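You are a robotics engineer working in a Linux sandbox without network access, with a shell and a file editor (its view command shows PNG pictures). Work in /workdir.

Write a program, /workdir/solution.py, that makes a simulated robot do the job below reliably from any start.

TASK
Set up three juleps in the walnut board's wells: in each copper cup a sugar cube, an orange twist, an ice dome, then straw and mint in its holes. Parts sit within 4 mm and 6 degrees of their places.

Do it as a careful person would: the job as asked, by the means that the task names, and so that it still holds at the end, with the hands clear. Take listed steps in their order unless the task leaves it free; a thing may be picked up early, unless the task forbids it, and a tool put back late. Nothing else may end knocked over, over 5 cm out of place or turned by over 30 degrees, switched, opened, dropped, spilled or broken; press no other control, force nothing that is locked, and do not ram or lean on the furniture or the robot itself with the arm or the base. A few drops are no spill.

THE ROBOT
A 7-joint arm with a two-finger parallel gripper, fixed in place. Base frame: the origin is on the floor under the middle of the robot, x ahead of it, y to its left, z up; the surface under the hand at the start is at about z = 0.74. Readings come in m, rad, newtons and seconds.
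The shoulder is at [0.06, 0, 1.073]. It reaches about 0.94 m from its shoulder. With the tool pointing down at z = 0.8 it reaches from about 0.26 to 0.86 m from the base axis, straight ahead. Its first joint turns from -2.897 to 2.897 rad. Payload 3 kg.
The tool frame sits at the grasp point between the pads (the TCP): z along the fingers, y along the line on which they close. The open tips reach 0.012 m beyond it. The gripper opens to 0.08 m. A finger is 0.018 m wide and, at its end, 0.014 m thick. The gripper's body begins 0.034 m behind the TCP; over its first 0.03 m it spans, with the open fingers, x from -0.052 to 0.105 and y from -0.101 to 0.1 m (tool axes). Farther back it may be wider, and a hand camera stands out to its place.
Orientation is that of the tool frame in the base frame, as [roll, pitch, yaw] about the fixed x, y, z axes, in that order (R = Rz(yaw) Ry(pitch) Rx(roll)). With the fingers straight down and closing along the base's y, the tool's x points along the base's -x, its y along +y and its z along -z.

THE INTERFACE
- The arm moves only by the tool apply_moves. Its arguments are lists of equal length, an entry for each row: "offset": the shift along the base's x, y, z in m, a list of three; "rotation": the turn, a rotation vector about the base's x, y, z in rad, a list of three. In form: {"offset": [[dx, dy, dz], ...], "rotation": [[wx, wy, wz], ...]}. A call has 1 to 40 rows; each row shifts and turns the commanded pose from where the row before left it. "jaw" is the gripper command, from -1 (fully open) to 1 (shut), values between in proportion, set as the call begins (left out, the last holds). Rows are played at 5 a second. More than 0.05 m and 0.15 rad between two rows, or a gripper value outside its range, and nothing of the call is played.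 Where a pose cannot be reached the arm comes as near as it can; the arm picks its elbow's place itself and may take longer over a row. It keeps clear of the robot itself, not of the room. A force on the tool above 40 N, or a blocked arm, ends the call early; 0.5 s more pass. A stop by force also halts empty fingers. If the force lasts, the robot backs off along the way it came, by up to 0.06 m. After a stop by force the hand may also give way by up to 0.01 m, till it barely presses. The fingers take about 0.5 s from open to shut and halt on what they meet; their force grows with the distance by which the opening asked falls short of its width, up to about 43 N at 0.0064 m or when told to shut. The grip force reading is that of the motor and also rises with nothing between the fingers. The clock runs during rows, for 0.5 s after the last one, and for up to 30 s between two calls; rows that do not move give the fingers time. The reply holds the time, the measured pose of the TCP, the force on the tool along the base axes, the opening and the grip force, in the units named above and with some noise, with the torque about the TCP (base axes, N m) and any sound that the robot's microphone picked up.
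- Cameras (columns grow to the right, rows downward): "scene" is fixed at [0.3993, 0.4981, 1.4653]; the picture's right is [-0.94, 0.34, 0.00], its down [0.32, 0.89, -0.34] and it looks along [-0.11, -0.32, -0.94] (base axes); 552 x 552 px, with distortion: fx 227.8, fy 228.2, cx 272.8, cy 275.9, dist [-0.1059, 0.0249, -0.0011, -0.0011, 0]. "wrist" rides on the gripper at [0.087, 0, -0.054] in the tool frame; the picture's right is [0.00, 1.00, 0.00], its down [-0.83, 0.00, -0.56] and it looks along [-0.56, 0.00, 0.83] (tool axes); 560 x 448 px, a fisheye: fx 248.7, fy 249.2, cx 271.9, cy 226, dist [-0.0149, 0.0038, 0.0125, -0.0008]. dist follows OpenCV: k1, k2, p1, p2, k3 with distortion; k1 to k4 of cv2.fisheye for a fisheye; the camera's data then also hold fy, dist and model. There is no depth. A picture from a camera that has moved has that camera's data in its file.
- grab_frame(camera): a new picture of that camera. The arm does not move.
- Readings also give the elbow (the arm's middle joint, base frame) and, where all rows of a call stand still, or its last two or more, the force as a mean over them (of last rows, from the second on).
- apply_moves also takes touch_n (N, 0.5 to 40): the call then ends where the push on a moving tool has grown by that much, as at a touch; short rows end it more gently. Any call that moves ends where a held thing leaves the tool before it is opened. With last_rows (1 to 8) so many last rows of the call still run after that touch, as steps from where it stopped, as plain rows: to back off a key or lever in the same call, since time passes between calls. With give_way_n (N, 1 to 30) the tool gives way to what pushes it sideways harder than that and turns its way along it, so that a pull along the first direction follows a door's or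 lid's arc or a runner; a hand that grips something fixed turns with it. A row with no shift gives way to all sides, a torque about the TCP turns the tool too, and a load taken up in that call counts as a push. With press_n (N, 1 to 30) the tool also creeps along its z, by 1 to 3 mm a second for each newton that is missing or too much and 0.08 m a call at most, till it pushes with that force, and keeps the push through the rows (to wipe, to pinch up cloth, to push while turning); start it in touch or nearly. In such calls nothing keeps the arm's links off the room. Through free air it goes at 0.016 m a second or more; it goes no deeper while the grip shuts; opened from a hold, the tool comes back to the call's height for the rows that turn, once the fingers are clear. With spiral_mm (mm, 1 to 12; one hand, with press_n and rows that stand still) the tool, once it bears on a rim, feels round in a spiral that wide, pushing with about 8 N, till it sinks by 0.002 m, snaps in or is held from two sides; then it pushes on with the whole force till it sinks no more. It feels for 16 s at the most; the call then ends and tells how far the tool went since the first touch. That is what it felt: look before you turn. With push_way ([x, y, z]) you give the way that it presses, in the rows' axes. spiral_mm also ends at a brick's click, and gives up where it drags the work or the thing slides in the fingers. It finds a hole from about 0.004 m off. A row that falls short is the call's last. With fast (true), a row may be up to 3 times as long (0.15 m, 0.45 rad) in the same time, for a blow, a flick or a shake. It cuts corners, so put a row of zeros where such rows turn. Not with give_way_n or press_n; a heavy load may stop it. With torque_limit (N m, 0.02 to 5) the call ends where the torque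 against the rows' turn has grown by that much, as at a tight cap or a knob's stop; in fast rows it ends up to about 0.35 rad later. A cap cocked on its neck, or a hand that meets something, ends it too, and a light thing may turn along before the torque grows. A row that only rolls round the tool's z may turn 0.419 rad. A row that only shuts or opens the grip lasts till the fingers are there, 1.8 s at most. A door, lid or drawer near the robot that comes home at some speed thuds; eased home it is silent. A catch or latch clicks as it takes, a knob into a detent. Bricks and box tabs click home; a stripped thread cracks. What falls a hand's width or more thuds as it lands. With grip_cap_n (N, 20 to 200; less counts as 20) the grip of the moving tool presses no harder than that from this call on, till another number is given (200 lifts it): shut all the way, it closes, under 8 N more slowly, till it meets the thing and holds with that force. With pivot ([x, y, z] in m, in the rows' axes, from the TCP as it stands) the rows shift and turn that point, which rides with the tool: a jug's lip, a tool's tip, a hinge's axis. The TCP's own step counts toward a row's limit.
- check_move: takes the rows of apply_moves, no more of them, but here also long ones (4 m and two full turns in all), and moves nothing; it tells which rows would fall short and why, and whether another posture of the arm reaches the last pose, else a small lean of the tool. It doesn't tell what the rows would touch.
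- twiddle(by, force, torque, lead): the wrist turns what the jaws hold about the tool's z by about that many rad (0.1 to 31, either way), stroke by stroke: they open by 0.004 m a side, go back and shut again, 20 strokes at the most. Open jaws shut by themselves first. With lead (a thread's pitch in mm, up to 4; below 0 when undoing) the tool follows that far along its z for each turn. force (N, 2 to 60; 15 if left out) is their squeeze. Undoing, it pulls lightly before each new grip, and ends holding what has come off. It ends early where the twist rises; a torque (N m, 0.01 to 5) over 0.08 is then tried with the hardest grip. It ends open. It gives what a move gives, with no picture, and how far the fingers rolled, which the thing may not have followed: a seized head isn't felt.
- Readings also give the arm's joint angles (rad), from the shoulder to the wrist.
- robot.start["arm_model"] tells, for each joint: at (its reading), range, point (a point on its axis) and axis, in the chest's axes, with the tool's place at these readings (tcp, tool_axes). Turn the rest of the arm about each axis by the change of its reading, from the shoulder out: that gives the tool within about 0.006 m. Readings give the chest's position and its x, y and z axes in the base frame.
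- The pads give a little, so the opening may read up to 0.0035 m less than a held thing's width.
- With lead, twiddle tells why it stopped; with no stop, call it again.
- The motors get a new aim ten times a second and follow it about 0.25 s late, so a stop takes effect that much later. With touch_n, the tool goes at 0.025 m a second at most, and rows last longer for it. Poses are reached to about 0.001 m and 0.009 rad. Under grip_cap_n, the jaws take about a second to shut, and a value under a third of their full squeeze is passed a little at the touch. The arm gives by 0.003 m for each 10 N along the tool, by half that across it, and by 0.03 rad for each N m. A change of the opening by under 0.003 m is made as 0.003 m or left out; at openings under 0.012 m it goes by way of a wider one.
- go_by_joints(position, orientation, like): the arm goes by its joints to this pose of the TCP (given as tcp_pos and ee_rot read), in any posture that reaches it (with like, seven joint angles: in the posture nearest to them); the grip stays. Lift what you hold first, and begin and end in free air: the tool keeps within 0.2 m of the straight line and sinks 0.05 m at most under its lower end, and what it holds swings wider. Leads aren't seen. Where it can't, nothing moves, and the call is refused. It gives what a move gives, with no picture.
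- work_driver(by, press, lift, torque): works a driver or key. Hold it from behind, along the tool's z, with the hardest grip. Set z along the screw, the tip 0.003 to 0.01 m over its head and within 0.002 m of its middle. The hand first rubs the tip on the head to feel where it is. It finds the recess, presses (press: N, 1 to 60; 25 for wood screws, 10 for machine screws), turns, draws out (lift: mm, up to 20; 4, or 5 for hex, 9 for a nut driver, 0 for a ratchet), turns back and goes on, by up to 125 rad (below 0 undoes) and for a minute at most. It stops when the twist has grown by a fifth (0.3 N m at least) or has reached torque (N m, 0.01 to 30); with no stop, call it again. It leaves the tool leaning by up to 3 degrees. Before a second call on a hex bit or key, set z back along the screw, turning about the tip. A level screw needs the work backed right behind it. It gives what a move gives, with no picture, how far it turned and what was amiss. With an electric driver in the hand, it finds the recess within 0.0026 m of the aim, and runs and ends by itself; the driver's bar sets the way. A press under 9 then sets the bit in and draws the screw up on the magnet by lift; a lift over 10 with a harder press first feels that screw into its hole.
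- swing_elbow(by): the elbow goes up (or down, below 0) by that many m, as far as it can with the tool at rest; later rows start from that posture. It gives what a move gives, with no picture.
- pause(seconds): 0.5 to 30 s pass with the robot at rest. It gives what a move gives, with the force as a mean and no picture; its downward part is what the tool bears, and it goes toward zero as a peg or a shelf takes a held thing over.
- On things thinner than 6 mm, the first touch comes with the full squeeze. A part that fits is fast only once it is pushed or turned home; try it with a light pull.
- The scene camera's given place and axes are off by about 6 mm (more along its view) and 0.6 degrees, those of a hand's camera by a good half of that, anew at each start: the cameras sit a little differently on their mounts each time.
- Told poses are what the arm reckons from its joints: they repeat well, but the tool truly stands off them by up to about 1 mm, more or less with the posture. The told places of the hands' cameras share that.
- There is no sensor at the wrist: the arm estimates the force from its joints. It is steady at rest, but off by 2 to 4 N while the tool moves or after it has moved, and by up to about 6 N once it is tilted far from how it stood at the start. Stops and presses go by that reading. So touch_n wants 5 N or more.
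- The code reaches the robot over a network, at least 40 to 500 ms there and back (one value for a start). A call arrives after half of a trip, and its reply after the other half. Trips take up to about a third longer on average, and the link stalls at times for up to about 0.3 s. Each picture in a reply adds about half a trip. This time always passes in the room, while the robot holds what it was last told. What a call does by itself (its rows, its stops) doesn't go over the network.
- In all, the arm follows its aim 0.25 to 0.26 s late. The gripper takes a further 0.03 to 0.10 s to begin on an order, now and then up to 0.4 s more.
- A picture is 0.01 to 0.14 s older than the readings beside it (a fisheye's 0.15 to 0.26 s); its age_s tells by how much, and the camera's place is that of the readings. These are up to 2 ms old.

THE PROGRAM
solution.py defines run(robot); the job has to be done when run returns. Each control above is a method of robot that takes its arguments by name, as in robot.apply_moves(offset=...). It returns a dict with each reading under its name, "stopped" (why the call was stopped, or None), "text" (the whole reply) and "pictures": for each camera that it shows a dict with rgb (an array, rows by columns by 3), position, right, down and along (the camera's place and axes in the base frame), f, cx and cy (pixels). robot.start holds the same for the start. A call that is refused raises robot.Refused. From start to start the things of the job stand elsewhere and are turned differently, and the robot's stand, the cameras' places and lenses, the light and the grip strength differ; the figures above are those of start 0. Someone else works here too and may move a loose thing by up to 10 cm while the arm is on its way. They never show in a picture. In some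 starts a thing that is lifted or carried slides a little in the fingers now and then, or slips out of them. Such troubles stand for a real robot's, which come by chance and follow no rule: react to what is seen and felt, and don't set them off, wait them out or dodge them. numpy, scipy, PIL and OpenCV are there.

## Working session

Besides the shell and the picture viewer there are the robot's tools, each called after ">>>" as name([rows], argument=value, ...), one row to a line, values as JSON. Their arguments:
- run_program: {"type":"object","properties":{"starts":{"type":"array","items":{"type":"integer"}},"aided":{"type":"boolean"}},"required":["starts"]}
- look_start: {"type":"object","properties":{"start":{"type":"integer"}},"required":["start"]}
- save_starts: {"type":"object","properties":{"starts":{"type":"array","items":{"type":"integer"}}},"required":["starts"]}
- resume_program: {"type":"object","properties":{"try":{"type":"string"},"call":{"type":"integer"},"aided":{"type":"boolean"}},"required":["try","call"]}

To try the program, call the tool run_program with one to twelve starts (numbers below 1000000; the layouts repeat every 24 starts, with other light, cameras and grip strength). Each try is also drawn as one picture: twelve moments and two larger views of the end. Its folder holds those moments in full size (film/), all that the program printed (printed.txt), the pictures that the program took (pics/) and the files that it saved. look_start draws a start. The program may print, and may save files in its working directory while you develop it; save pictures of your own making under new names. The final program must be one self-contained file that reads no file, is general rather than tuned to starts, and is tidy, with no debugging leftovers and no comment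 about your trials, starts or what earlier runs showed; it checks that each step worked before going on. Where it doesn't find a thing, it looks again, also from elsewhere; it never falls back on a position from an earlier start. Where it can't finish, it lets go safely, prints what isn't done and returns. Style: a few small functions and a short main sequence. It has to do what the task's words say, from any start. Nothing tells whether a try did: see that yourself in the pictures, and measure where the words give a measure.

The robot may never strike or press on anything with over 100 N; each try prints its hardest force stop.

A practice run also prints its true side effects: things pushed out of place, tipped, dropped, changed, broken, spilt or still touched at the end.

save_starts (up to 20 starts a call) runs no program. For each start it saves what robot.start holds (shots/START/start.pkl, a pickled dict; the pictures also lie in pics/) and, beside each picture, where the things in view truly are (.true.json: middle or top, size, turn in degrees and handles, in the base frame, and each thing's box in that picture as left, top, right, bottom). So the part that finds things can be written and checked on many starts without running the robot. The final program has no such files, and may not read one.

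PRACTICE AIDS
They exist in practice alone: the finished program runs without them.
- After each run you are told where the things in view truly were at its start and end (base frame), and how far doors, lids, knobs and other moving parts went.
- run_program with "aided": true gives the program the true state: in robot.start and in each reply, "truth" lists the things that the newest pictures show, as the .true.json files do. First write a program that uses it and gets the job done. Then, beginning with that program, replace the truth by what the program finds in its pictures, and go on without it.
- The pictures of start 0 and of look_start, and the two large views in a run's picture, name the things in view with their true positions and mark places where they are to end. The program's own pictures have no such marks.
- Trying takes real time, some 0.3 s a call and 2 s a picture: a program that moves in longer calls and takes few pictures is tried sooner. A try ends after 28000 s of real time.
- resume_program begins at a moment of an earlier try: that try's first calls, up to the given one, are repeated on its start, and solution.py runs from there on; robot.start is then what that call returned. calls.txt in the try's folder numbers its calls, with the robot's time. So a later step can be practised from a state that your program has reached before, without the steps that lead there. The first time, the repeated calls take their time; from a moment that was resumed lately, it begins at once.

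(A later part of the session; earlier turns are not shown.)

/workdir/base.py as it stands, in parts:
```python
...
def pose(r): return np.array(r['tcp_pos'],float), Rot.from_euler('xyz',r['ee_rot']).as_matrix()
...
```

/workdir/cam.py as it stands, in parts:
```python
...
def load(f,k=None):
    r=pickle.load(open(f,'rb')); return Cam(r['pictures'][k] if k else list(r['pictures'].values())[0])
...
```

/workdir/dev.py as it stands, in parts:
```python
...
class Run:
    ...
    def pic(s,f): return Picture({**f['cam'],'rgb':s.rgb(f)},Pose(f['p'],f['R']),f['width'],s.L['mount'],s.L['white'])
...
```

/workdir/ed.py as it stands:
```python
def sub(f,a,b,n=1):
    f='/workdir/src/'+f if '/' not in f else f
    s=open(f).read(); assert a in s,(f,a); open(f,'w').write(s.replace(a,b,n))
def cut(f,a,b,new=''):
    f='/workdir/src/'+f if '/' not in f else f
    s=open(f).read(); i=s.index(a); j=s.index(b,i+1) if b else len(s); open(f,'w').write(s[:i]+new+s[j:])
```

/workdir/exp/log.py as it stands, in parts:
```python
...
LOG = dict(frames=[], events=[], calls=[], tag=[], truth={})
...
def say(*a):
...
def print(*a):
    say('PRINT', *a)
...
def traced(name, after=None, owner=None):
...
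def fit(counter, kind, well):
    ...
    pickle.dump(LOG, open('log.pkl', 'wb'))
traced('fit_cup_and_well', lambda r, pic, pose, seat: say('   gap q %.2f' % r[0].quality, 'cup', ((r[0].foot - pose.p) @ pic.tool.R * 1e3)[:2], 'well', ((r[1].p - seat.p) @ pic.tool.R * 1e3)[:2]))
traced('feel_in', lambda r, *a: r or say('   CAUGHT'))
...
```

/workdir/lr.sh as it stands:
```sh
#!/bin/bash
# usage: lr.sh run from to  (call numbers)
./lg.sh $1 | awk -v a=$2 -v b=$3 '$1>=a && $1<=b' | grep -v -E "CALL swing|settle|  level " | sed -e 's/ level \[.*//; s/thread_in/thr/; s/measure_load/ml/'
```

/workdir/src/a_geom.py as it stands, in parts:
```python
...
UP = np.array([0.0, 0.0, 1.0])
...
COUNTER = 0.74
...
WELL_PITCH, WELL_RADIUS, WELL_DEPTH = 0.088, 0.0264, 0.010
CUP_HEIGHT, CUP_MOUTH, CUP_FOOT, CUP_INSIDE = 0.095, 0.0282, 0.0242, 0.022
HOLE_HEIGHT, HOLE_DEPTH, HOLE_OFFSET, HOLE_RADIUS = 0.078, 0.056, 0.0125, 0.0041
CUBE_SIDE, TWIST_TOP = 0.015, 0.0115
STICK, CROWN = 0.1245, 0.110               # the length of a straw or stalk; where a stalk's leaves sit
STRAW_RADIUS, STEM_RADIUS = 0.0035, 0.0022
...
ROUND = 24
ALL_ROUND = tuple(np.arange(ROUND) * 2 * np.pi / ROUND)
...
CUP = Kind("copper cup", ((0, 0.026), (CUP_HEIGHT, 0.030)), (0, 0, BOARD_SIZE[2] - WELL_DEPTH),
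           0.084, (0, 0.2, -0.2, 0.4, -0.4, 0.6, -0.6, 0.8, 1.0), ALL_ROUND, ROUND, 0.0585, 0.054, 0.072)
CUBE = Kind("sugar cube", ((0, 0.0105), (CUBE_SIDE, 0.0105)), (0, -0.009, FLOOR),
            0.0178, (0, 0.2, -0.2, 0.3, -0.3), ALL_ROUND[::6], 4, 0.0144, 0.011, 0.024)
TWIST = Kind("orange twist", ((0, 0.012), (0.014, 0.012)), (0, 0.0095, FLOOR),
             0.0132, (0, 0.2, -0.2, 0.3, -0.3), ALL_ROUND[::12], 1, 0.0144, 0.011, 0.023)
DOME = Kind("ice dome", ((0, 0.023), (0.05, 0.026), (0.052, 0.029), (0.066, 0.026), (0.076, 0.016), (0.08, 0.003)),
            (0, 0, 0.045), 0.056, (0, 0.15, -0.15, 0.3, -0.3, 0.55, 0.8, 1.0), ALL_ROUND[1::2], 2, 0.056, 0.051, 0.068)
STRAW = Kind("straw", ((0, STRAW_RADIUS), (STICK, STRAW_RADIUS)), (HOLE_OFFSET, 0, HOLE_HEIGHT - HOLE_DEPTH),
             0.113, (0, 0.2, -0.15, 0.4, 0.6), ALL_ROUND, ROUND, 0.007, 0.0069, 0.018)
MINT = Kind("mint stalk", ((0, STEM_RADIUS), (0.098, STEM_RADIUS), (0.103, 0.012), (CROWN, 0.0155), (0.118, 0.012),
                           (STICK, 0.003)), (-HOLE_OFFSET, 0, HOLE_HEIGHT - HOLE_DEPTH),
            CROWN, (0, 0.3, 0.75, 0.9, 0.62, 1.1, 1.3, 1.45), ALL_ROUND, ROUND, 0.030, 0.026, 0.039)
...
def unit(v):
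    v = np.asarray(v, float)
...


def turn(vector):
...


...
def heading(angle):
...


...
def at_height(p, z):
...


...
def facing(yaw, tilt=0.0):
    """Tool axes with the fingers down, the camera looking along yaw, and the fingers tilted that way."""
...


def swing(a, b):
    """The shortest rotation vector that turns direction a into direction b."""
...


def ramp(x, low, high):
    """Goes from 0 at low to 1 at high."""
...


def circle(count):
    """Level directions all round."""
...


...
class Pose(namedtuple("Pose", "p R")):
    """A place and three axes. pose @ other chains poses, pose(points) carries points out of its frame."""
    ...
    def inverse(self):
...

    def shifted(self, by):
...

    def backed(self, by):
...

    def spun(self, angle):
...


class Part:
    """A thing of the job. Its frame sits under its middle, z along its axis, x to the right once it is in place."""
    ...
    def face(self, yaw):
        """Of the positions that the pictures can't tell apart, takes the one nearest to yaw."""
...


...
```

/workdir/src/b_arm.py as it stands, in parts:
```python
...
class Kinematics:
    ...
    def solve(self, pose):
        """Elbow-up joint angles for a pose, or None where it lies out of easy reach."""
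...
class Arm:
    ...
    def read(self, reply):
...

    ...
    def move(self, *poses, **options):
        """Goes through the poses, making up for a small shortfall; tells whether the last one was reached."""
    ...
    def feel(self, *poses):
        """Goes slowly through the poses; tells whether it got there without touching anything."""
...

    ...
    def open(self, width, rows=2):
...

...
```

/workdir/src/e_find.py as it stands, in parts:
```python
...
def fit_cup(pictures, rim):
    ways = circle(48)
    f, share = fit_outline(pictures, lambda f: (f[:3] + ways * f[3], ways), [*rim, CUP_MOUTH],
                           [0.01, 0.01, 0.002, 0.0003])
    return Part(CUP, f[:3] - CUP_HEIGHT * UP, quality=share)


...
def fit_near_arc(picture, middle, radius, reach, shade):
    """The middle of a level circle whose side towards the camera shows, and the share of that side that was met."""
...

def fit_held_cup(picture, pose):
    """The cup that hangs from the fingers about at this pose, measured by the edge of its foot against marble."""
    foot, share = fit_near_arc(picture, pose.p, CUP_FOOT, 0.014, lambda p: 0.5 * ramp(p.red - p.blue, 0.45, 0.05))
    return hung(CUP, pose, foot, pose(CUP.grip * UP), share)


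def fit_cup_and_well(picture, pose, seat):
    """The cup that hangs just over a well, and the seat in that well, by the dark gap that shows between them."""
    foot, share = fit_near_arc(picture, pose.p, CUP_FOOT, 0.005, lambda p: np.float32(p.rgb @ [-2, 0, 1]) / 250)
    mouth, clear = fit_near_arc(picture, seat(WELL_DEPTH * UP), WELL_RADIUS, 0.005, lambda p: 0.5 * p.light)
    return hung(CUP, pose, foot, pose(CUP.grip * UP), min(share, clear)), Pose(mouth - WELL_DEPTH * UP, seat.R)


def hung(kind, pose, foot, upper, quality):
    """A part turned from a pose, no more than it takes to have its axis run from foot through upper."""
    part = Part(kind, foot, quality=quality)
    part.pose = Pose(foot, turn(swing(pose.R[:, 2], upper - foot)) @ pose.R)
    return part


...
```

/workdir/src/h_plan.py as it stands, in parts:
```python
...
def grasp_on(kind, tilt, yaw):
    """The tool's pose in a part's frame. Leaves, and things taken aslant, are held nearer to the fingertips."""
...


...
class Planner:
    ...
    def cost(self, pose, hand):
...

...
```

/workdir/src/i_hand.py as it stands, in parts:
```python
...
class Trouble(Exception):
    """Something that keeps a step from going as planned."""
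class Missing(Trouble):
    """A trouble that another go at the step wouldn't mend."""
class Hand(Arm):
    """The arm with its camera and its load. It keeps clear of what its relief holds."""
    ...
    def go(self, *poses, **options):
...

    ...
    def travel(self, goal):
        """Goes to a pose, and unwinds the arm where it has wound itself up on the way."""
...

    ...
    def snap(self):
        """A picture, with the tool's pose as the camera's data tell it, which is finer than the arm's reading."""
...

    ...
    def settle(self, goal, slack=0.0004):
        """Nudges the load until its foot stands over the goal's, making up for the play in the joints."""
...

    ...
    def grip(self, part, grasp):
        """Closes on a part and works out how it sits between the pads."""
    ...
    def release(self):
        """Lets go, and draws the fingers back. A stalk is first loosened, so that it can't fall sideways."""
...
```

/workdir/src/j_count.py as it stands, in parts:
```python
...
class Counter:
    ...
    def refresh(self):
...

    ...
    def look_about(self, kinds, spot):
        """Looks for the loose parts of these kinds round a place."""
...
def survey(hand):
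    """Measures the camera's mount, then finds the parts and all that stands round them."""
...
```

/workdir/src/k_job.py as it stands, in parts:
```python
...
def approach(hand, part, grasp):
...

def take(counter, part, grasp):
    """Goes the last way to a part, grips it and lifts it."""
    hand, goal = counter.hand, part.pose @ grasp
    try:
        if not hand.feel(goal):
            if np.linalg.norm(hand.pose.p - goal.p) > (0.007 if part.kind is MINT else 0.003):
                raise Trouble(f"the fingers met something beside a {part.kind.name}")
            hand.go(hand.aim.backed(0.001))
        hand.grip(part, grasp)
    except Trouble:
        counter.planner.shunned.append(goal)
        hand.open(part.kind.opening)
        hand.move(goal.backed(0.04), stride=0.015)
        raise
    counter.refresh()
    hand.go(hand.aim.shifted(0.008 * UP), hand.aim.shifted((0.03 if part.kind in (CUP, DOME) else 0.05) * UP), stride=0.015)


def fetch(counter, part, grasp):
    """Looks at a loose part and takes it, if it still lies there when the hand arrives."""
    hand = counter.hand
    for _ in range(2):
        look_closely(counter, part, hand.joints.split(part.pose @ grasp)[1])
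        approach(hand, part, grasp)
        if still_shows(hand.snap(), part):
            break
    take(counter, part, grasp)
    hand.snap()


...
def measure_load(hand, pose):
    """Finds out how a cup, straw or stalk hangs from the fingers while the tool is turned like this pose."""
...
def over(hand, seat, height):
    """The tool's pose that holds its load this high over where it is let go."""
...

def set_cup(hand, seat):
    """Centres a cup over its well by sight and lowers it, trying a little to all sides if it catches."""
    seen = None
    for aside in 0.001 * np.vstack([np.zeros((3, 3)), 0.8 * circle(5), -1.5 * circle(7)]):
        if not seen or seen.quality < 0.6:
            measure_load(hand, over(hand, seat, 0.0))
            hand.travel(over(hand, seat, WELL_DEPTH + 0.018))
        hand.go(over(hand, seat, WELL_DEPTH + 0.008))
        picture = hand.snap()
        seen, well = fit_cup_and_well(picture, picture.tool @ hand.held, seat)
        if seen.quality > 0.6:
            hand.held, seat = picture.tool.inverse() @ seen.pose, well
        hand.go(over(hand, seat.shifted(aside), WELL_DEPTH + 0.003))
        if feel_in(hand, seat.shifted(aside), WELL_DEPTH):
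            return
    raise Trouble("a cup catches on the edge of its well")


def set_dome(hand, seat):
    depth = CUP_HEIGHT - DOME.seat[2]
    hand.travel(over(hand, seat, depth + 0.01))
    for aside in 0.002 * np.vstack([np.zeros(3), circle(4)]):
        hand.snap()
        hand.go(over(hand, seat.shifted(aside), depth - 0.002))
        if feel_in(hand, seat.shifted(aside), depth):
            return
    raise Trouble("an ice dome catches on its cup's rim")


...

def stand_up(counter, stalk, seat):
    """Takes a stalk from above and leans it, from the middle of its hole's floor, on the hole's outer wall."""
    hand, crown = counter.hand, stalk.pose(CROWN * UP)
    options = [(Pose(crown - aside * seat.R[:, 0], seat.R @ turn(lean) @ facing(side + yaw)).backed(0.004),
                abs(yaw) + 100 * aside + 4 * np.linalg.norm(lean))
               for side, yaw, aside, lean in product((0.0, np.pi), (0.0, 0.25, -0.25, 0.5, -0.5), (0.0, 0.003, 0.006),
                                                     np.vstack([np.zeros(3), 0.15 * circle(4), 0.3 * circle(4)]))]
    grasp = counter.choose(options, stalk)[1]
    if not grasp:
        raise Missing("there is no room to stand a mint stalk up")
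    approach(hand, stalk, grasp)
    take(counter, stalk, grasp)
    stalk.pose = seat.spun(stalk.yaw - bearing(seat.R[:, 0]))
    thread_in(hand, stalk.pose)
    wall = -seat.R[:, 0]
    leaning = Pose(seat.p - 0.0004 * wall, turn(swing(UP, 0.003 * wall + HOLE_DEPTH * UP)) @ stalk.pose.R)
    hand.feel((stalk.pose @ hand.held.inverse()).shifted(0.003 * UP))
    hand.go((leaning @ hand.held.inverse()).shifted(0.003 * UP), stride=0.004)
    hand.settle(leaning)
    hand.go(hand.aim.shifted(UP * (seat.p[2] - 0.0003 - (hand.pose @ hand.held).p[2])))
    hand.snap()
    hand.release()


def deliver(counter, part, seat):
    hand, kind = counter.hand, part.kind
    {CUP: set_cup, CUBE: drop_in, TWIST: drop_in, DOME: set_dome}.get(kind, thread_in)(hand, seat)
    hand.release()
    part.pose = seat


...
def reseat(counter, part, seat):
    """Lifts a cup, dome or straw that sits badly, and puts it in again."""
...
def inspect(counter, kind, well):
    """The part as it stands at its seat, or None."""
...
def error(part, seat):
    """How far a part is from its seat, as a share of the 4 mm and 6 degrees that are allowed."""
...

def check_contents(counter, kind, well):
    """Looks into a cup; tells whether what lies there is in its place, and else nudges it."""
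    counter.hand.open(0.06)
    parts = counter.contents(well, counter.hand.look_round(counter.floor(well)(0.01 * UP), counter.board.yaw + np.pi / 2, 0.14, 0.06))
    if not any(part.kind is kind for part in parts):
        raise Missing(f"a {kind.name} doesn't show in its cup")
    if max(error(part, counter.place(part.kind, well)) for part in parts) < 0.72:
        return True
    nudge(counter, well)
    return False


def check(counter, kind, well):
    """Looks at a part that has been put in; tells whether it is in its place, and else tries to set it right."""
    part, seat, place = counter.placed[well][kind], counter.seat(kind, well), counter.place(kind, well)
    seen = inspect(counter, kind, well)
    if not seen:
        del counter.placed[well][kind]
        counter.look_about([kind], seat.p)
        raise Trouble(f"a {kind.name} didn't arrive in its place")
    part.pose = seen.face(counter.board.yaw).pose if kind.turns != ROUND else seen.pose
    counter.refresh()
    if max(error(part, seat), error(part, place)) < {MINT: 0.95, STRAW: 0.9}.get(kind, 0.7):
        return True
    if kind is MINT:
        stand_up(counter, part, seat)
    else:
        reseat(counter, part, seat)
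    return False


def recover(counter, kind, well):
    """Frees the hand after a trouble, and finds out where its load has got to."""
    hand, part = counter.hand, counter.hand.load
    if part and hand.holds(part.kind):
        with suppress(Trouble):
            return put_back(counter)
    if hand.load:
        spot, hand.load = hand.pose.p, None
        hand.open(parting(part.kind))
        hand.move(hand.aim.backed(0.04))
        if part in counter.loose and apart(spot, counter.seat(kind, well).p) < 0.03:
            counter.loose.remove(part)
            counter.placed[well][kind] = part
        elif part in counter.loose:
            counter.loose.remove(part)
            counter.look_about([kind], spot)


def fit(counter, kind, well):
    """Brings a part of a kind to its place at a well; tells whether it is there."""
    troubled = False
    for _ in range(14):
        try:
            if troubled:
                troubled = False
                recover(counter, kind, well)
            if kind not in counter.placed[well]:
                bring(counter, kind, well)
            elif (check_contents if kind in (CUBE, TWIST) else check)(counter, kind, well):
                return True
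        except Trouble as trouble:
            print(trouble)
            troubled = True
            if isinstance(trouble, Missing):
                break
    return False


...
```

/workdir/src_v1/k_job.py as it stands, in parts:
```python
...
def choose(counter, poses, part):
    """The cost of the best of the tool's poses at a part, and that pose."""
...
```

```bash
cd /workdir && ls -t exp | head -30; cat mk.sh; for f in $(ls -t exp | head -4); do [ $f != log.py ] && echo "--- $f" && cat exp/$f; done; cat t110.py; cat t111.py
```

```text
p1.py
log.py
sv.py
s5.py
spiral.py
d2.py
m5.py
s4.py
l3.py
s3.py
s2.py
m4.py
h.py
l2.py
d1.py
l1.py
m3.py
x.py
m2.py
m1.py
e7.py
e6.py
s1.py
e5.py
e4.py
common.py
e3.py
e1.py
e2.py
#!/bin/bash
# usage: mk.sh extra.py  -> solution.py = src/* + extra
cat src/*.py "$@" > solution.py
--- p1.py

rng = np.random.default_rng(5)
GOAL = {}
_place = Counter.place
def place(self, kind, well):
    p = _place(self, kind, well)
    if kind.name in GOAL: d, a = GOAL[kind.name]; p = Pose(p(d), p.R @ turn(a * UP))
    return p
Counter.place = place
Hand.level = lambda *a: None
def _run(robot):
    hand = Hand(robot); counter = survey(hand); rng = np.random.default_rng(int(counter.far * 1e5) % 1000); w = int(rng.integers(3))
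    fit(counter, CUP, w)
    for kind in (CUBE, TWIST):
        GOAL[kind.name] = (rng.uniform([-0.007, 0, 0], [0.007, 0.012, 0]), rng.uniform(-0.5, 0.5)) if kind is CUBE else (rng.uniform([-0.003, -0.001, 0], [0.003, 0.002, 0]), rng.choice([-1, 1]) * rng.uniform(0.12, 0.25))
        LOG['step'] = (kind.name, w)
        try: bring(counter, kind, w)
        except Trouble as t: print(t); recover(counter, kind, w)
        GOAL.clear()
        say('RESULT', fit(counter, kind, w))
--- sv.py

def fit(counter, kind, well):
    return True
--- s5.py
def run(robot):
    a=Hand(robot); out=open('log.txt','w')
    def jaw(w,n=5):
        r=robot.apply_moves(offset=[[0,0,0]]*n,rotation=[[0,0,0]]*n,jaw=1-w/40,grip_cap_n=20); a.read(r); f=r['finger_force']
        return '%.1f'%(r['grip_width']*1e3)+('/%.1f'%f if f>0.25 else '')
    def straws(): return [np.array(t['centre']) for t in robot.grab_frame(camera='wrist')['truth'] if t['name']=='black paper straw']
    S=[]
    for az in (0.0,0.4,0.8):
        a.move(Pose(np.array([0.06,0,1.1])+0.55*heading(az),facing(az)))
        for c in straws():
            if all(apart(c,s)>0.01 for s in S): S.append(c)
    print(S,file=out)
    row=bearing(S[0]-S[-1])
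    for c,w in zip(S,(6.5,6.3,6.1)):
        az=a.joints.azimuth(c); yaw=az+wrap(row+np.pi/2-az,np.pi)
        G=Pose(at_height(c,0.859),facing(yaw)); jaw(18)
        a.move(G.shifted(0.15*UP)); a.move(G.shifted(0.04*UP)); a.move(G,touch_n=6); a.move(a.aim)
        print('straw',c,w,*[(jaw(15,2),jaw(w))[1] for _ in range(16)],file=out)
        fs=[]
        for dz in (0.005,0.005,-0.005,-0.005):
            a.move(a.aim.shifted(dz*UP)); a.rest(); fs.append(a.squeeze)
        print('   lifted',fs,file=out)
        jaw(18); a.move(G.shifted(0.1*UP))
    out.close()
from dev import *
import sys
for d in sorted(glob.glob('/workdir/runs/%s_start*'%sys.argv[1])):
    r=Run(os.path.basename(d)); print('==',os.path.basename(d))
    S=r.L['seats']
    for w in (2,1,0):
        if ('mint stalk',w) not in S: continue
        p,R=S['mint stalk',w]; prev=None; out=[]
        for f in r.F:
            ts=[t for t in f['truth'] if 'mint' in t['name'] and 'block' not in t['name'] and np.linalg.norm(np.array(t['centre'])-p-0.062*UP)<0.012]
            if not ts: continue
            t=ts[0]; off=(np.array(t['centre'])-p-0.062*UP)@R*1e3
            held=f['load']=='mint stalk' and np.linalg.norm((f['p']-p)[:2])<0.02
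            k=('H' if held else '')+'%.0f,%.0f/%d'%(off[0],off[1],t['tilt'])
            if held: k='H'
            if k!=prev: out.append('%d:%s'%(r.L['calls'][f['call']-1]['time_s'],k)); prev=k
        print(w,' '.join(out))
from dev import *
import sys,re
for d in sorted(glob.glob('/workdir/runs/%s_start*'%sys.argv[1])):
    r=Run(os.path.basename(d)); print('==',os.path.basename(d))
    S=r.L['seats']; lines=[l for l in open(d+'/log.txt') if 'inspect mint' in l]
    for i,f in enumerate(r.F):
        if f['tag']!='stand_up' or f['load']!='mint stalk': continue
        p,R=S[f['step']]
        tool=Pose(f['p'],told_axes(f['cam']).T@tool_from_camera(r.L['sights'])[0])
        h=Pose(p,R).inverse()@tool@Pose(*f['held'])
        ts=[t for t in f['truth'] if 'mint' in t['name'] and np.linalg.norm(np.array(t['centre'])-p-0.062*UP)<0.012]
        nxt=next((l for l in lines if int(l.split()[0])>f['call']),'')
        m=re.search(r'tilt (\d+) \| seen (foot.*mid.*?\]).*(tilt \S+)',nxt)
        print(f['step'][1],'foot',h.p*1e3,'lean',np.degrees(h.R[:2,2]),'tool yaw %.0f lean'%np.degrees(bearing(R.T@-tool.R[:,0])),np.degrees((R.T@-tool.R[:,2])[:2]).round(0),'T',ts[0]['tilt'] if ts else '-','=>',m and ' '.join(re.sub(r'\s+',' ',x) for x in m.groups()))
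```

```bash
cd /workdir && cp -r src src_051 && cat > e1.py <<'EOF'
from ed import *
sub('a_geom.py','''HOLE_HEIGHT, HOLE_DEPTH, HOLE_OFFSET, HOLE_RADIUS = 0.078, 0.056, 0.0125, 0.0041
''','''HOLE_HEIGHT, HOLE_DEPTH, HOLE_OFFSET, HOLE_RADIUS = 0.078, 0.056, 0.0125, 0.0041
HOLE_PLAY = 0.0027                         # of a stalk, from the middle of a dome's hole to each of its four walls
''')
cut('k_job.py','def take(counter','def fetch(','''def take(counter, part, grasp):
    """Goes the last way to a part and grips it. Fingers that land on the dish's rim try again, less wide open."""
    hand, kind, goal = counter.hand, part.kind, part.pose @ grasp
    try:
        arrived = hand.feel(goal)
        if not arrived and kind in (CUBE, TWIST) and np.linalg.norm(hand.pose.p - goal.p) < 0.006:
            hand.go(hand.aim.backed(0.0005))
            hand.open(kind.width + 0.004)
            arrived = hand.feel(goal)
        if not arrived:
            if np.linalg.norm(hand.pose.p - goal.p) > {MINT: 0.007, TWIST: 0.0045}.get(kind, 0.003):
                raise Trouble(f"the fingers met something beside the {kind.name}")
            hand.go(hand.aim.backed(0.0005))
        hand.grip(part, grasp)
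    except Trouble:
        counter.planner.shunned.append(goal)
        hand.open(kind.opening)
        hand.move(goal.backed(0.04), stride=0.015)
        raise
    counter.refresh()


def lift(hand):
    rise = 0.03 if hand.load.kind in (CUP, DOME) else 0.05
    hand.go(hand.aim.shifted(0.008 * UP), hand.aim.shifted(rise * UP), stride=0.015)
    hand.snap()


''')
sub('k_job.py','''    take(counter, part, grasp)
    hand.snap()
''','''    take(counter, part, grasp)
    lift(hand)
''')
sub('k_job.py','''    take(counter, part, grasp)
    deliver(counter, part, seat.spun(spin))
''','''    take(counter, part, grasp)
    lift(counter.hand)
    deliver(counter, part, seat.spun(spin))
''')
cut('k_job.py','def stand_up(','def deliver(','''def within_hole(stalk, seat):
    """Makes a stalk as it was seen agree with the play in its hole; gives the hole's floor as it must lie then."""
    rim = seat.inverse()(stalk.pose(HOLE_DEPTH * UP)) * [1, 1, 0]
    foot = rim + np.clip(seat.inverse()(stalk.foot) - rim, -2 * HOLE_PLAY, 2 * HOLE_PLAY) * [1, 1, 0]
    stalk.pose = hung(MINT, stalk.pose, seat(foot), seat(rim + HOLE_DEPTH * UP)).pose
    return Pose(seat(np.clip(0.0, np.maximum(foot, rim) - HOLE_PLAY, np.minimum(foot, rim) + HOLE_PLAY)), seat.R)


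def grasps_from_above(stalk, hole):
    """Tool poses that take a planted stalk by its leaves with the fingers clear of the straw, each with a cost."""
    axes = turn(swing(UP, stalk.way)) @ hole.R
    return [(Pose(stalk.pose(CROWN * UP) - aside * axes[:, 0], axes @ turn(lean) @ facing(side + yaw)).backed(0.004),
             abs(yaw) + 100 * aside + 4 * np.linalg.norm(lean))
            for side, yaw, aside, lean in product((0.0, np.pi), (0.0, 0.25, -0.25, 0.5, -0.5), (0.0, 0.003, 0.006),
                                                  np.vstack([np.zeros(3), 0.15 * circle(4), 0.3 * circle(4)]))]


def stand_up(counter, stalk, hole, place):
    """Leans a planted stalk from the middle of its hole's floor on one of the walls, since it won't stay upright.
    It takes the wall that brings it nearest to its place, and rather not the one towards the straw."""
    hand, grasp = counter.hand, counter.choose(grasps_from_above(stalk, hole), stalk)[1]
    if not grasp:
        raise Missing("there is no room to stand a mint stalk up")
    walls = circle(4) @ hole.R.T
    misses = np.linalg.norm(hole.p + 0.003 * walls - place.p, axis=1) + [0.0012, 0.0003, 0.0, 0.0003]
    wall = walls[np.argmin(misses + hand.dice.uniform(0, 0.0005, 4))]
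    approach(hand, stalk, grasp)
    take(counter, stalk, grasp)
    crown = hand.pose(hand.pose.inverse()(stalk.pose(CROWN * UP)) * [1, 0, 1])
    hand.held = hand.pose.inverse() @ hung(MINT, stalk.pose, stalk.foot, crown).pose
    leaning = hung(MINT, stalk.pose, hole.p - 0.0004 * wall, hole(HOLE_DEPTH * UP) + HOLE_PLAY * wall).pose
    hand.go(hand.aim.shifted(0.003 * UP), (leaning @ hand.held.inverse()).shifted(0.003 * UP), stride=0.004)
    hand.settle(leaning)
    hand.go(hand.aim.shifted(UP * (hole.p[2] - 0.0003 - (hand.pose @ hand.held).p[2])))
    hand.snap()
    hand.release()


''')
sub('e_find.py','def hung(kind, pose, foot, upper, quality):','def hung(kind, pose, foot, upper, quality=1.0):')
sub('k_job.py','def check_contents(counter, kind, well):','def check_contents(counter, kind, well, leniency):')
sub('k_job.py','for part in parts) < 0.72:','for part in parts) < 0.72 + leniency:')
cut('k_job.py','def check(counter','def recover(','''def check(counter, kind, well, leniency):
    """Looks at a part that has been put in; tells whether it is in its place, and else tries to set it right."""
    part, seat, place = counter.placed[well][kind], counter.seat(kind, well), counter.place(kind, well)
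    seen = inspect(counter, kind, well)
    if not seen:
        del counter.placed[well][kind]
        counter.look_about([kind], seat.p)
        raise Trouble(f"a {kind.name} didn't arrive in its place")
    part.pose = seen.face(counter.board.yaw).pose if kind.turns != ROUND else seen.pose
    seat = within_hole(part, seat) if kind is MINT else seat
    counter.refresh()
    if max(error(part, seat), error(part, place)) < (0.86 if kind in (STRAW, MINT) else 0.7) + leniency:
        return True
    if kind is MINT:
        stand_up(counter, part, seat, place)
    else:
        reseat(counter, part, seat)
    return False


''')
sub('k_job.py','for _ in range(14):','for leniency in np.linspace(0.0, 0.13, 14):')
sub('k_job.py','else check)(counter, kind, well):','else check)(counter, kind, well, leniency):')
EOF
python3 e1.py; ./lr.sh 051_start118 163 240 | head -50
```

```text
163  inspect copper cup 1 T [-0.8 0.3 -0.5] yaw -1 tilt 0 | seen foot [-1.3 -0.4 -0.8] mid [-1.3 -0.4 -0.8] yaw -5.4 tilt 0.0 q 0.95
163  FIT copper cup 0
163  plan [620.9 284.8 786.9] 1.0 tilt 0.40
170  close t-e [-0.1 -0.2 -0.9] yaw 6 tilt 0
184  held fetch off [-0. -0.1 0.2] tilt 1/0 yaw 6 w 58.5 f 21.6
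186  held set_cup/ml off [0.1 1.3 0.1] tilt 1/1 yaw 6 w 58.5 f 21.9
186  fit_cup q 1.00 moved [-1.2 1.4 0.5] t-e [0.8 -0.3 -0.1] yaw 6 tilt 1
190  held set_cup off [0.2 0.2 -0.1] tilt 1/0 yaw 6 w 58.5 f 21.9
190  gap q 0.90 cup [-0.8 1.8] well [-0.3 0.1]
194  STOP set_cup/feel_in touch r1 [-0.7, 0.8, -1.3] [0.3559, 0.1454, 0.8459]
196  held set_cup/feel_in off [-1.3 -0.4 -0.9] tilt 1/0 yaw 4 w 58.1 f 20.6
197  CAUGHT
200  held set_cup off [-0.9 -0.8 -0.7] tilt 1/0 yaw 4 w 58.1 f 21.5
200  gap q 0.78 cup [-2.2 -0.6] well [-0.2 -0.5]
205  STOP set_cup/feel_in touch r1 [-0.9, -0.6, -2.8] [0.3556, 0.1455, 0.8453]
207  held set_cup/feel_in off [-1.1 -0.8 -2.3] tilt 2/0 yaw 2 w 57.6 f 19.9
208  CAUGHT
211  held set_cup off [-0.8 -0.5 -1.7] tilt 2/0 yaw 2 w 57.6 f 20.1
211  gap q 0.70 cup [-1.9 0.1] well [0.2 0.3]
217  STOP set_cup/feel_in touch r1 [-2.2, -0.5, 0.4] [0.3555, 0.1447, 0.8425]
219  held set_cup/feel_in off [-0.2 0. -2.3] tilt 3/0 yaw 2 w 57.4 f 19.1
220  CAUGHT
223  held set_cup off [0.2 -0.8 -0.3] tilt 3/0 yaw 2 w 57.4 f 19.1
223  gap q 0.78 cup [1.2 -0.3] well [-0. 0.2]
226  STOP set_cup/feel_in touch r1 [-0.8, 0.8, -2.1] [0.3567, 0.1457, 0.8428]
228  held set_cup/feel_in off [0.3 -0.2 -0.3] tilt 2/0 yaw 1 w 57.2 f 19.0
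229  CAUGHT
232  held set_cup off [-0.1 0.1 -0.2] tilt 2/0 yaw 1 w 57.2 f 19.8
232  gap q 0.78 cup [0. 0.7] well [0.1 0.1]
236  STOP set_cup/feel_in touch r1 [-0.8, 0.7, -1.7] [0.356, 0.1455, 0.8419]
238  held set_cup/feel_in off [-0.1 -0.4 -1.1] tilt 3/0 yaw 1 w 57.2 f 19.0
239  CAUGHT
```

```bash
cd /workdir && cat t116.py | head -40; cat t117.py | head -40
```

```text
from dev import *
import sys,re
rows=[];ims=[]
for d in sorted(glob.glob('/workdir/runs/04[3-9]_start*')+glob.glob('/workdir/runs/05*_start*')):
    if not os.path.exists(d+'/log.pkl'): continue
    r=Run(os.path.basename(d))
    for i,f in enumerate(r.F):
        if f['tag']=='fetch' and f['load']=='copper cup':
            g=r.F[i-1]; held=Pose(*f['held'])
            if 'grip' not in g['tag']: continue
            T=lambda x:Pose(x['p'],told_axes(x['cam']).T@tool_from_camera(r.L['sights'])[0])
            p=r.pic(g); pose=T(g)@held; way=unit(at_height(p.place-pose.p,0)); side=np.cross(UP,way)
            v=p.place-pose.p-way*CUP_FOOT; tan=v@way/v[2]
            out=[]
            for x in (r.F[i-2],g):
                p2=r.pic(x); foot,q=fit_near_arc(p2,at_height(pose.p,COUNTER),CUP_FOOT,0.008,lambda p: 0.5 * ramp(p.red - p.blue, 0.45, 0.05)); out+=[(foot-pose.p)@way*1e3,(foot-pose.p)@side*1e3]
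            p3=r.pic(f); ps=T(f)@held; foot,q=fit_near_arc(p3,ps.p+UP*(COUNTER-pose.p[2]),CUP_FOOT,0.008,lambda p: 0.5 * ramp(p.red - p.blue, 0.45, 0.05)); out+=[(foot-ps.p)@way*1e3,(foot-ps.p)@side*1e3]
            t=min((t for t in g['truth'] if 'cup' in t['name']),key=lambda t:apart(t['centre'],pose.p))
            rows.append((np.arccos(min(-held.R[2,2],1)),tan,*out,(t['centre']-pose.p)@way*1e3,(t['centre']-pose.p)@side*1e3,(pose.p[2]-COUNTER)*1e3,t['tilt'],int(d.split('start')[-1])))
            if tan>0.65 and len(ims)<8:
                im=r.rgb(g); px,_=p.view_of(at_height(pose.p,COUNTER)+CUP_FOOT*circle(36)); c=px.mean(0).round().astype(int); x0,y0=c[0]-56,c[1]-50
                im=cv2.resize(im[y0:y0+80,x0:x0+112],None,fx=4,fy=4,interpolation=cv2.INTER_CUBIC)
                for q in px: cv2.circle(im,(int(round((q[0]-x0+.5)*4)),int(round((q[1]-y0+.5)*4))),1,(0,255,255),-1)
                ims.append(label(im,d[-3:]+' %.2f'%tan))
rows=np.array(rows); rows=rows[np.argsort(rows[:,1])]
np.set_printoptions(precision=1,threshold=100000)
m=rows[rows[:,0]<0.1]; print(len(m),m.mean(0),m.std(0))
print(rows[rows[:,0]>0.1]); save('a.png',tile(ims,4))
from dev import *
import sys,re
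cases=[]
for d in sorted(glob.glob('/workdir/runs/04[3-9]_start*')+glob.glob('/workdir/runs/05*_start*')):
    if not os.path.exists(d+'/log.pkl'): continue
    r=Run(os.path.basename(d)); nv=0
    for i,f in enumerate(r.F):
        if f['tag']=='fetch' and f['load']=='copper cup' and i+3<len(r.F):
            g=r.F[i+1]; h=next((x for x in r.F[i+1:i+5] if x['tag']=='set_cup'),None)
            if 'measure_load' not in g['tag'] or not h: continue
            T=lambda x:Pose(x['p'],told_axes(x['cam']).T@tool_from_camera(r.L['sights'])[0])
            held=Pose(*f['held']); z=(T(r.F[i-1])@held).p[2]
            if abs(z-COUNTER)>0.003: continue
            held=held.shifted(held.R[:,2]*(COUNTER-z))
            tilt=np.arccos(min(-held.R[2,2],1))
            cases.append((tilt,[(r.pic(x),T(x)@held) for x in (g,h)],Pose(*r.L['seats'][f['step']]),int(d.split('start')[-1])))
print(len(cases))
for rr,hh in ((0.0242,0),(0.025,0.002),(0.0254,0.003),(0.0254,0.004),(0.0258,0.004),(0.0258,0.005)):
    rows=[]
    for tilt,views,seat,s in cases:
        out=[tilt]
        for (p,pose),sh in zip(views,(lambda p: 0.5 * ramp(p.red - p.blue, 0.45, 0.05),lambda p: np.float32(p.rgb @ [-2, 0, 1]) / 250)):
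            way=unit(at_height(p.place-pose.p,0)); m=pose(hh*UP)
            foot,q=fit_near_arc(p,m,rr,0.006,sh); out+=[(foot-m)@way*1e3,(foot-m)@np.cross(UP,way)*1e3,q]
        m=seat(WELL_DEPTH*UP); foot,q=fit_near_arc(p,m,WELL_RADIUS,0.005,lambda p:0.5*p.light); out+=[(foot-m)@way*1e3,(foot-m)@np.cross(UP,way)*1e3,q]
        rows.append(out)
    rows=np.array(rows); print(rr,hh)
    for t in np.unique(rows[:,0].round(1)):
        m=rows[rows[:,0].round(1)==t]; print('  ',t,len(m),np.median(m[:,1:],0),'sd',m[:,[1,2,4,5,7,8]].std(0).round(1))
```

```bash
cd /workdir && grep -n "CUP_FOOT" src/*.py && cat > e2.py <<'EOF'
from ed import *
sub('a_geom.py','CUP_HEIGHT, CUP_MOUTH, CUP_FOOT, CUP_INSIDE = 0.095, 0.0282, 0.0242, 0.022','CUP_HEIGHT, CUP_MOUTH, CUP_FOOT, CUP_INSIDE = 0.095, 0.0282, 0.0251, 0.022')
sub('a_geom.py','(0, 0.2, -0.2, 0.4, -0.4, 0.6, -0.6, 0.8, 1.0), ALL_ROUND, ROUND, 0.0585','(0, 0.2, -0.2, 0.4, 0.6, 0.8, 1.0), ALL_ROUND, ROUND, 0.0585')
sub('e_find.py','''    return Part(CUP, f[:3] - CUP_HEIGHT * UP, quality=share)
''','''    foot = f[:3] - CUP_HEIGHT * UP
    return Part(CUP, at_height(foot, COUNTER) if foot[2] < COUNTER + 0.003 else foot, quality=share)
''')
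cut('e_find.py','def fit_held_cup','def hung','''def fit_held_cup(picture, pose):
    """The cup that hangs from the fingers about at this pose, measured by the edge of its foot against marble."""
    edge, share = fit_near_arc(picture, pose(0.0025 * UP), CUP_FOOT, 0.014, lambda p: 0.5 * ramp(p.red - p.blue, 0.45, 0.05))
    return hung(CUP, pose, edge - 0.0025 * pose.R[:, 2], pose(CUP.grip * UP), share)


def fit_well(picture, seat):
    """The seat in a well, measured by the edge of its mouth if that shows clearly."""
    mouth, share = fit_near_arc(picture, seat(WELL_DEPTH * UP), WELL_RADIUS, 0.005, lambda p: 0.5 * p.light)
    return Pose(mouth - WELL_DEPTH * UP, seat.R) if share > 0.6 else seat


''')
cut('k_job.py','def set_cup(','def set_dome(','''def edge_in(hand, seat):
    """Lowers a cup aslant until its low edge dips into the well, leads that edge to the wall and lets the rest follow."""
    def lower(height):
        return hand.feel(hand.aim.shifted(UP * (seat.p[2] + height - (hand.pose @ hand.held).p[2])))

    away = -unit(at_height(hand.aim.R[:, 0], 0.0))
    options = [(lead, Pose(seat.p, turn(0.12 * np.cross(UP, lead)) @ seat.R)) for lead in (away, -away)]
    lead, aslant = min(options, key=lambda option: hand.joints.solve(over(hand, option[1], 0.0)) is None)
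    hand.go(over(hand, aslant.shifted(-0.002 * lead), WELL_DEPTH + 0.007))
    hand.settle(aslant.shifted(-0.002 * lead))
    if lower(WELL_DEPTH + 0.001):
        hand.go(hand.aim.shifted(0.003 * lead), stride=0.0015)
        hand.settle(aslant.shifted(0.0013 * lead))
        if lower(0.0045):
            hand.feel(over(hand, seat, 0.003), over(hand, seat, 0.0))
    hand.snap()
    return (hand.pose @ hand.held).p[2] - seat.p[2] < 0.0035


def set_cup(hand, seat):
    """Centres a cup over its well by sight and lowers it in, trying a little to either side if it catches."""
    for aside in (0.0, 0.0008, -0.0008):
        measure_load(hand, over(hand, seat, 0.0))
        hand.travel(over(hand, seat, WELL_DEPTH + 0.018))
        hand.go(over(hand, seat, WELL_DEPTH + 0.008))
        if edge_in(hand, fit_well(hand.snap(), seat).shifted(aside * hand.aim.R[:, 1])):
            return
        hand.go(hand.aim.shifted(0.025 * UP))
    raise Trouble("a cup catches on the edge of its well")


''')
s=open('exp/log.py').read()
i=s.index("traced('fit_cup_and_well'"); j=s.index("\n",i)
s=s[:i]+"traced('fit_well', lambda r, pic, seat: say('   well', ((r.p - seat.p) @ pic.tool.R * 1e3)[:2]))\ntraced('edge_in', lambda r, *a: r or say('   CAUGHT'))"+s[j:]
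open('exp/log.py','w').write(s)
EOF
python3 e2.py; (python3 t60.py 0 > /tmp/a0 & python3 t60.py 1 > /tmp/a1; wait); cat /tmp/a0 /tmp/a1 | sort -n
```

```text
src/a_geom.py:27:CUP_HEIGHT, CUP_MOUTH, CUP_FOOT, CUP_INSIDE = 0.095, 0.0282, 0.0242, 0.022
src/e_find.py:128:    foot, share = fit_near_arc(picture, pose.p, CUP_FOOT, 0.014, lambda p: 0.5 * ramp(p.red - p.blue, 0.45, 0.05))
src/e_find.py:134:    foot, share = fit_near_arc(picture, pose.p, CUP_FOOT, 0.005, lambda p: np.float32(p.rgb @ [-2, 0, 1]) / 250)
 0  CU 0.0 0.0 0.0 CU 2.5 2.6 4.5 TW 3.3 0.9 3.5 DO 0.2 0.7 0.8 ST 0.0 0.0 0.0 ST 0.8 [inf/0.8] [inf/2.8]
 1  CU 0.0 0.2 0.8 CU 2.5 2.5 0.3 TW 3.3 0.9 3.8 DO 0.2 2.7 1.2 ST 0.0 0.0 0.0 ST 1.1 [inf/0.3] [inf/2.0]
 2  CU 0.0 0.0 1.3 CU 2.6 0.0 0.9 TW 3.3 0.9 3.4 DO 0.0 0.0 0.0 ST 0.2 0.2 0.2 ST [10.6/0.8] [inf/1.2] [inf/6.3]
 3  CU 0.0 0.0 0.2 CU 2.5 2.5 0.4 TW 3.3 0.9 1.9 DO 0.2 0.2 0.4 ST 0.7 0.9 0.8 ST 0.8 0.8 [inf/3.1]
 4  CU 0.0 0.0 0.5 CU 1.3 2.6 0.2 TW 3.3 0.9 0.9 DO 0.0 0.0 0.3 ST 0.0 0.0 0.0 ST 3.5 [10.3/1.5] [inf/1.3]
 5  CU 0.0 0.0 0.0 CU 2.5 2.5 0.3 TW 3.3 0.9 3.6 DO 0.2 0.2 0.2 ST 0.0 0.0 0.0 ST 1.1 [inf/2.1] [inf/2.5]
 6  CU 0.5 0.0 0.2 CU 3.9 0.1 0.4 TW 4.8 1.2 4.0 DO 0.6 0.0 0.0 ST 0.5 0.0 0.0 ST 0.7 [3.6/1.7] [inf/1.8]
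 7  CU 0.5 0.0 0.0 CU 4.2 2.6 0.4 TW 5.0 0.9 1.8 DO 0.9 0.0 0.0 ST 0.5 0.1 0.0 ST [3.8/0.1] 2.9 [7.9/1.0]
 8  CU 0.0 0.3 1.4 CU 1.3 3.5 8.4 TW 3.3 1.8 7.1 DO 0.0 0.5 1.9 ST 0.0 0.2 0.8 ST [3.8/0.1] [4.1/0.5] [4.0/0.7]
 9  CU 0.0 0.0 0.2 CU 2.5 2.6 2.6 TW 3.3 0.9 3.3 DO 0.0 0.0 0.0 ST 0.0 0.0 0.0 ST [4.4/0.4] [inf/2.0] [inf/1.5]
10  CU 0.6 0.0 0.0 CU 4.3 2.6 0.4 TW 5.1 0.9 5.4 DO 0.9 0.0 0.0 ST 0.6 0.2 0.0 ST [4.6/0.1] [inf/0.2] [inf/1.2]
11  CU 0.0 0.0 0.0 CU 2.5 0.0 0.4 TW 3.3 0.9 4.0 DO 0.2 0.4 0.9 ST 0.4 0.4 0.2 ST 0.7 [inf/2.2] [inf/inf]
12  CU 0.0 0.0 0.4 CU 2.5 2.5 0.3 TW 3.3 0.9 9.4 DO 0.0 0.0 0.2 ST 0.0 0.0 0.0 ST 3.0 [inf/1.2] [inf/1.9]
13  CU 0.0 0.0 0.2 CU 2.5 2.5 0.1 TW 3.3 0.9 1.1 DO 0.0 0.0 0.0 ST 0.1 0.0 0.0 ST 0.1 [inf/0.6] [inf/0.8]
14  CU 0.0 0.0 1.0 CU 2.6 0.0 1.1 TW 3.3 0.9 3.6 DO 0.0 0.0 0.0 ST 0.2 0.2 0.2 ST 1.3 [5.1/0.1] [5.1/1.0]
15  CU 0.0 0.0 0.0 CU 2.5 2.5 0.7 TW 3.3 0.9 2.1 DO 0.2 0.2 0.7 ST 0.0 0.0 0.0 ST 2.9 3.0 [inf/1.5]
16  CU 0.0 0.0 0.0 CU 3.0 0.2 1.5 TW 4.2 1.4 2.6 DO 0.0 0.0 0.0 ST 0.0 0.0 0.0 ST [inf/0.2] [inf/2.2] [inf/1.7]
17  CU 0.0 0.0 0.0 CU 2.5 2.6 0.5 TW 3.6 1.4 2.0 DO 0.0 0.2 0.2 ST 0.0 0.0 0.0 ST 1.1 [inf/2.1] [inf/5.7]
18  CU 0.0 0.0 0.0 CU 2.6 0.0 0.3 TW 3.3 0.9 4.0 DO 0.0 0.0 0.0 ST 0.0 0.0 0.0 ST 1.2 [8.0/0.8] [inf/3.6]
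19  CU 0.0 0.0 1.6 CU 2.6 3.0 0.9 TW 4.3 2.1 inf DO 0.1 0.0 0.0 ST 0.1 0.0 0.0 ST 1.6 [inf/0.8] [inf/1.5]
20  CU 0.0 0.0 0.0 CU 2.5 2.5 0.2 TW 3.3 0.9 1.0 DO 0.0 0.0 0.0 ST 0.5 0.8 1.3 ST 0.8 [inf/0.9] [inf/2.6]
21  CU 0.0 0.0 0.5 CU 2.5 2.5 0.1 TW 3.3 0.9 3.2 DO 0.0 0.0 0.2 ST 0.0 0.0 0.0 ST 1.6 [inf/0.6] [inf/2.1]
22  CU 0.0 0.1 0.7 CU 2.5 3.3 6.1 TW 4.2 6.9 inf DO 0.0 0.1 1.0 ST 0.0 0.0 0.6 ST 0.1 1.1 [inf/1.3]
23  CU 0.8 0.2 0.0 CU 5.6 2.0 - TW 6.6 1.7 3.7 DO 1.4 0.3 0.0 ST 0.8 0.2 0.0 ST [inf/0.1] [inf/0.3] [inf/1.2]
```

```bash
cd /workdir && cat > exp/c1.py <<'EOF'

ERR = [np.zeros(3)]
_fw = fit_well
def fit_well(pic, seat):
    return _fw(pic, seat).shifted(ERR[0][0] * unit(at_height(pic.tool.R[:, 0], 0)) + ERR[0][1] * pic.tool.R[:, 1])
def board_now(counter):
    t = [t for t in LOG['T'] if 'board' in t['name']]
    return t and ((np.array(t[0]['centre']) - counter.board.foot)[:2] * 1e3, t[0]['yaw'])
def _run(robot):
    hand = Hand(robot); counter = survey(hand); rng = np.random.default_rng(int(counter.far * 1e5) % 1000); w = 1
    fit(counter, CUP, w); say('BOARD', board_now(counter))
    for tilt, ex in ((0, 0.0015), (0.4, 0), (0, -0.0015), (0.6, 0), (0.4, 0.001), (-0.2, 0), (0.8, 0), (0, 0)):
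        part, seat = counter.placed[w].get(CUP), counter.seat(CUP, w)
        if not part: break
        ERR[0] = np.array([ex, 0, 0]); say('TRY', tilt, ex)
        try:
            grasp = counter.choose([(part.pose @ grasp_on(CUP, tilt, yaw), rng.uniform(0, 0.5)) for yaw in ALL_ROUND], part)[1]
            if not grasp: continue
            approach(hand, part, grasp); take(counter, part, grasp); lift(hand)
            deliver(counter, part, Pose(seat.p, part.pose.R))
        except Trouble as t:
            print(t); recover(counter, CUP, w)
        ERR[0] = np.zeros(3)
        fit(counter, CUP, w); say('BOARD', board_now(counter))
    for kind in (DOME, STRAW, MINT): fit(counter, kind, w)
    for k in range(7):
        part, seat = counter.placed[w].get(MINT), counter.seat(MINT, w)
        if not part: break
        say('SPOIL')
        try:
            a = rng.choice([-1, 1]) * np.pi / 4 + rng.choice([0, 0, np.pi / 2, -np.pi / 2])
            grasp = counter.choose(grasps_from_above(part, seat), part)[1]
            approach(hand, part, grasp); take(counter, part, grasp)
            wall = -seat.R @ heading(a) * 1.3
            lean = hung(MINT, part.pose, seat.p - 0.002 * wall, seat(HOLE_DEPTH * UP) + HOLE_PLAY * wall).pose
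            hand.go(hand.aim.shifted(0.003 * UP), (lean @ hand.held.inverse()).shifted(0.003 * UP), stride=0.004)
            hand.release()
        except Trouble as t:
            print(t); recover(counter, MINT, w)
        fit(counter, MINT, w)
EOF
./mk.sh exp/log.py exp/c1.py && python3 -c "import solution"
```

```text
(no output)
```

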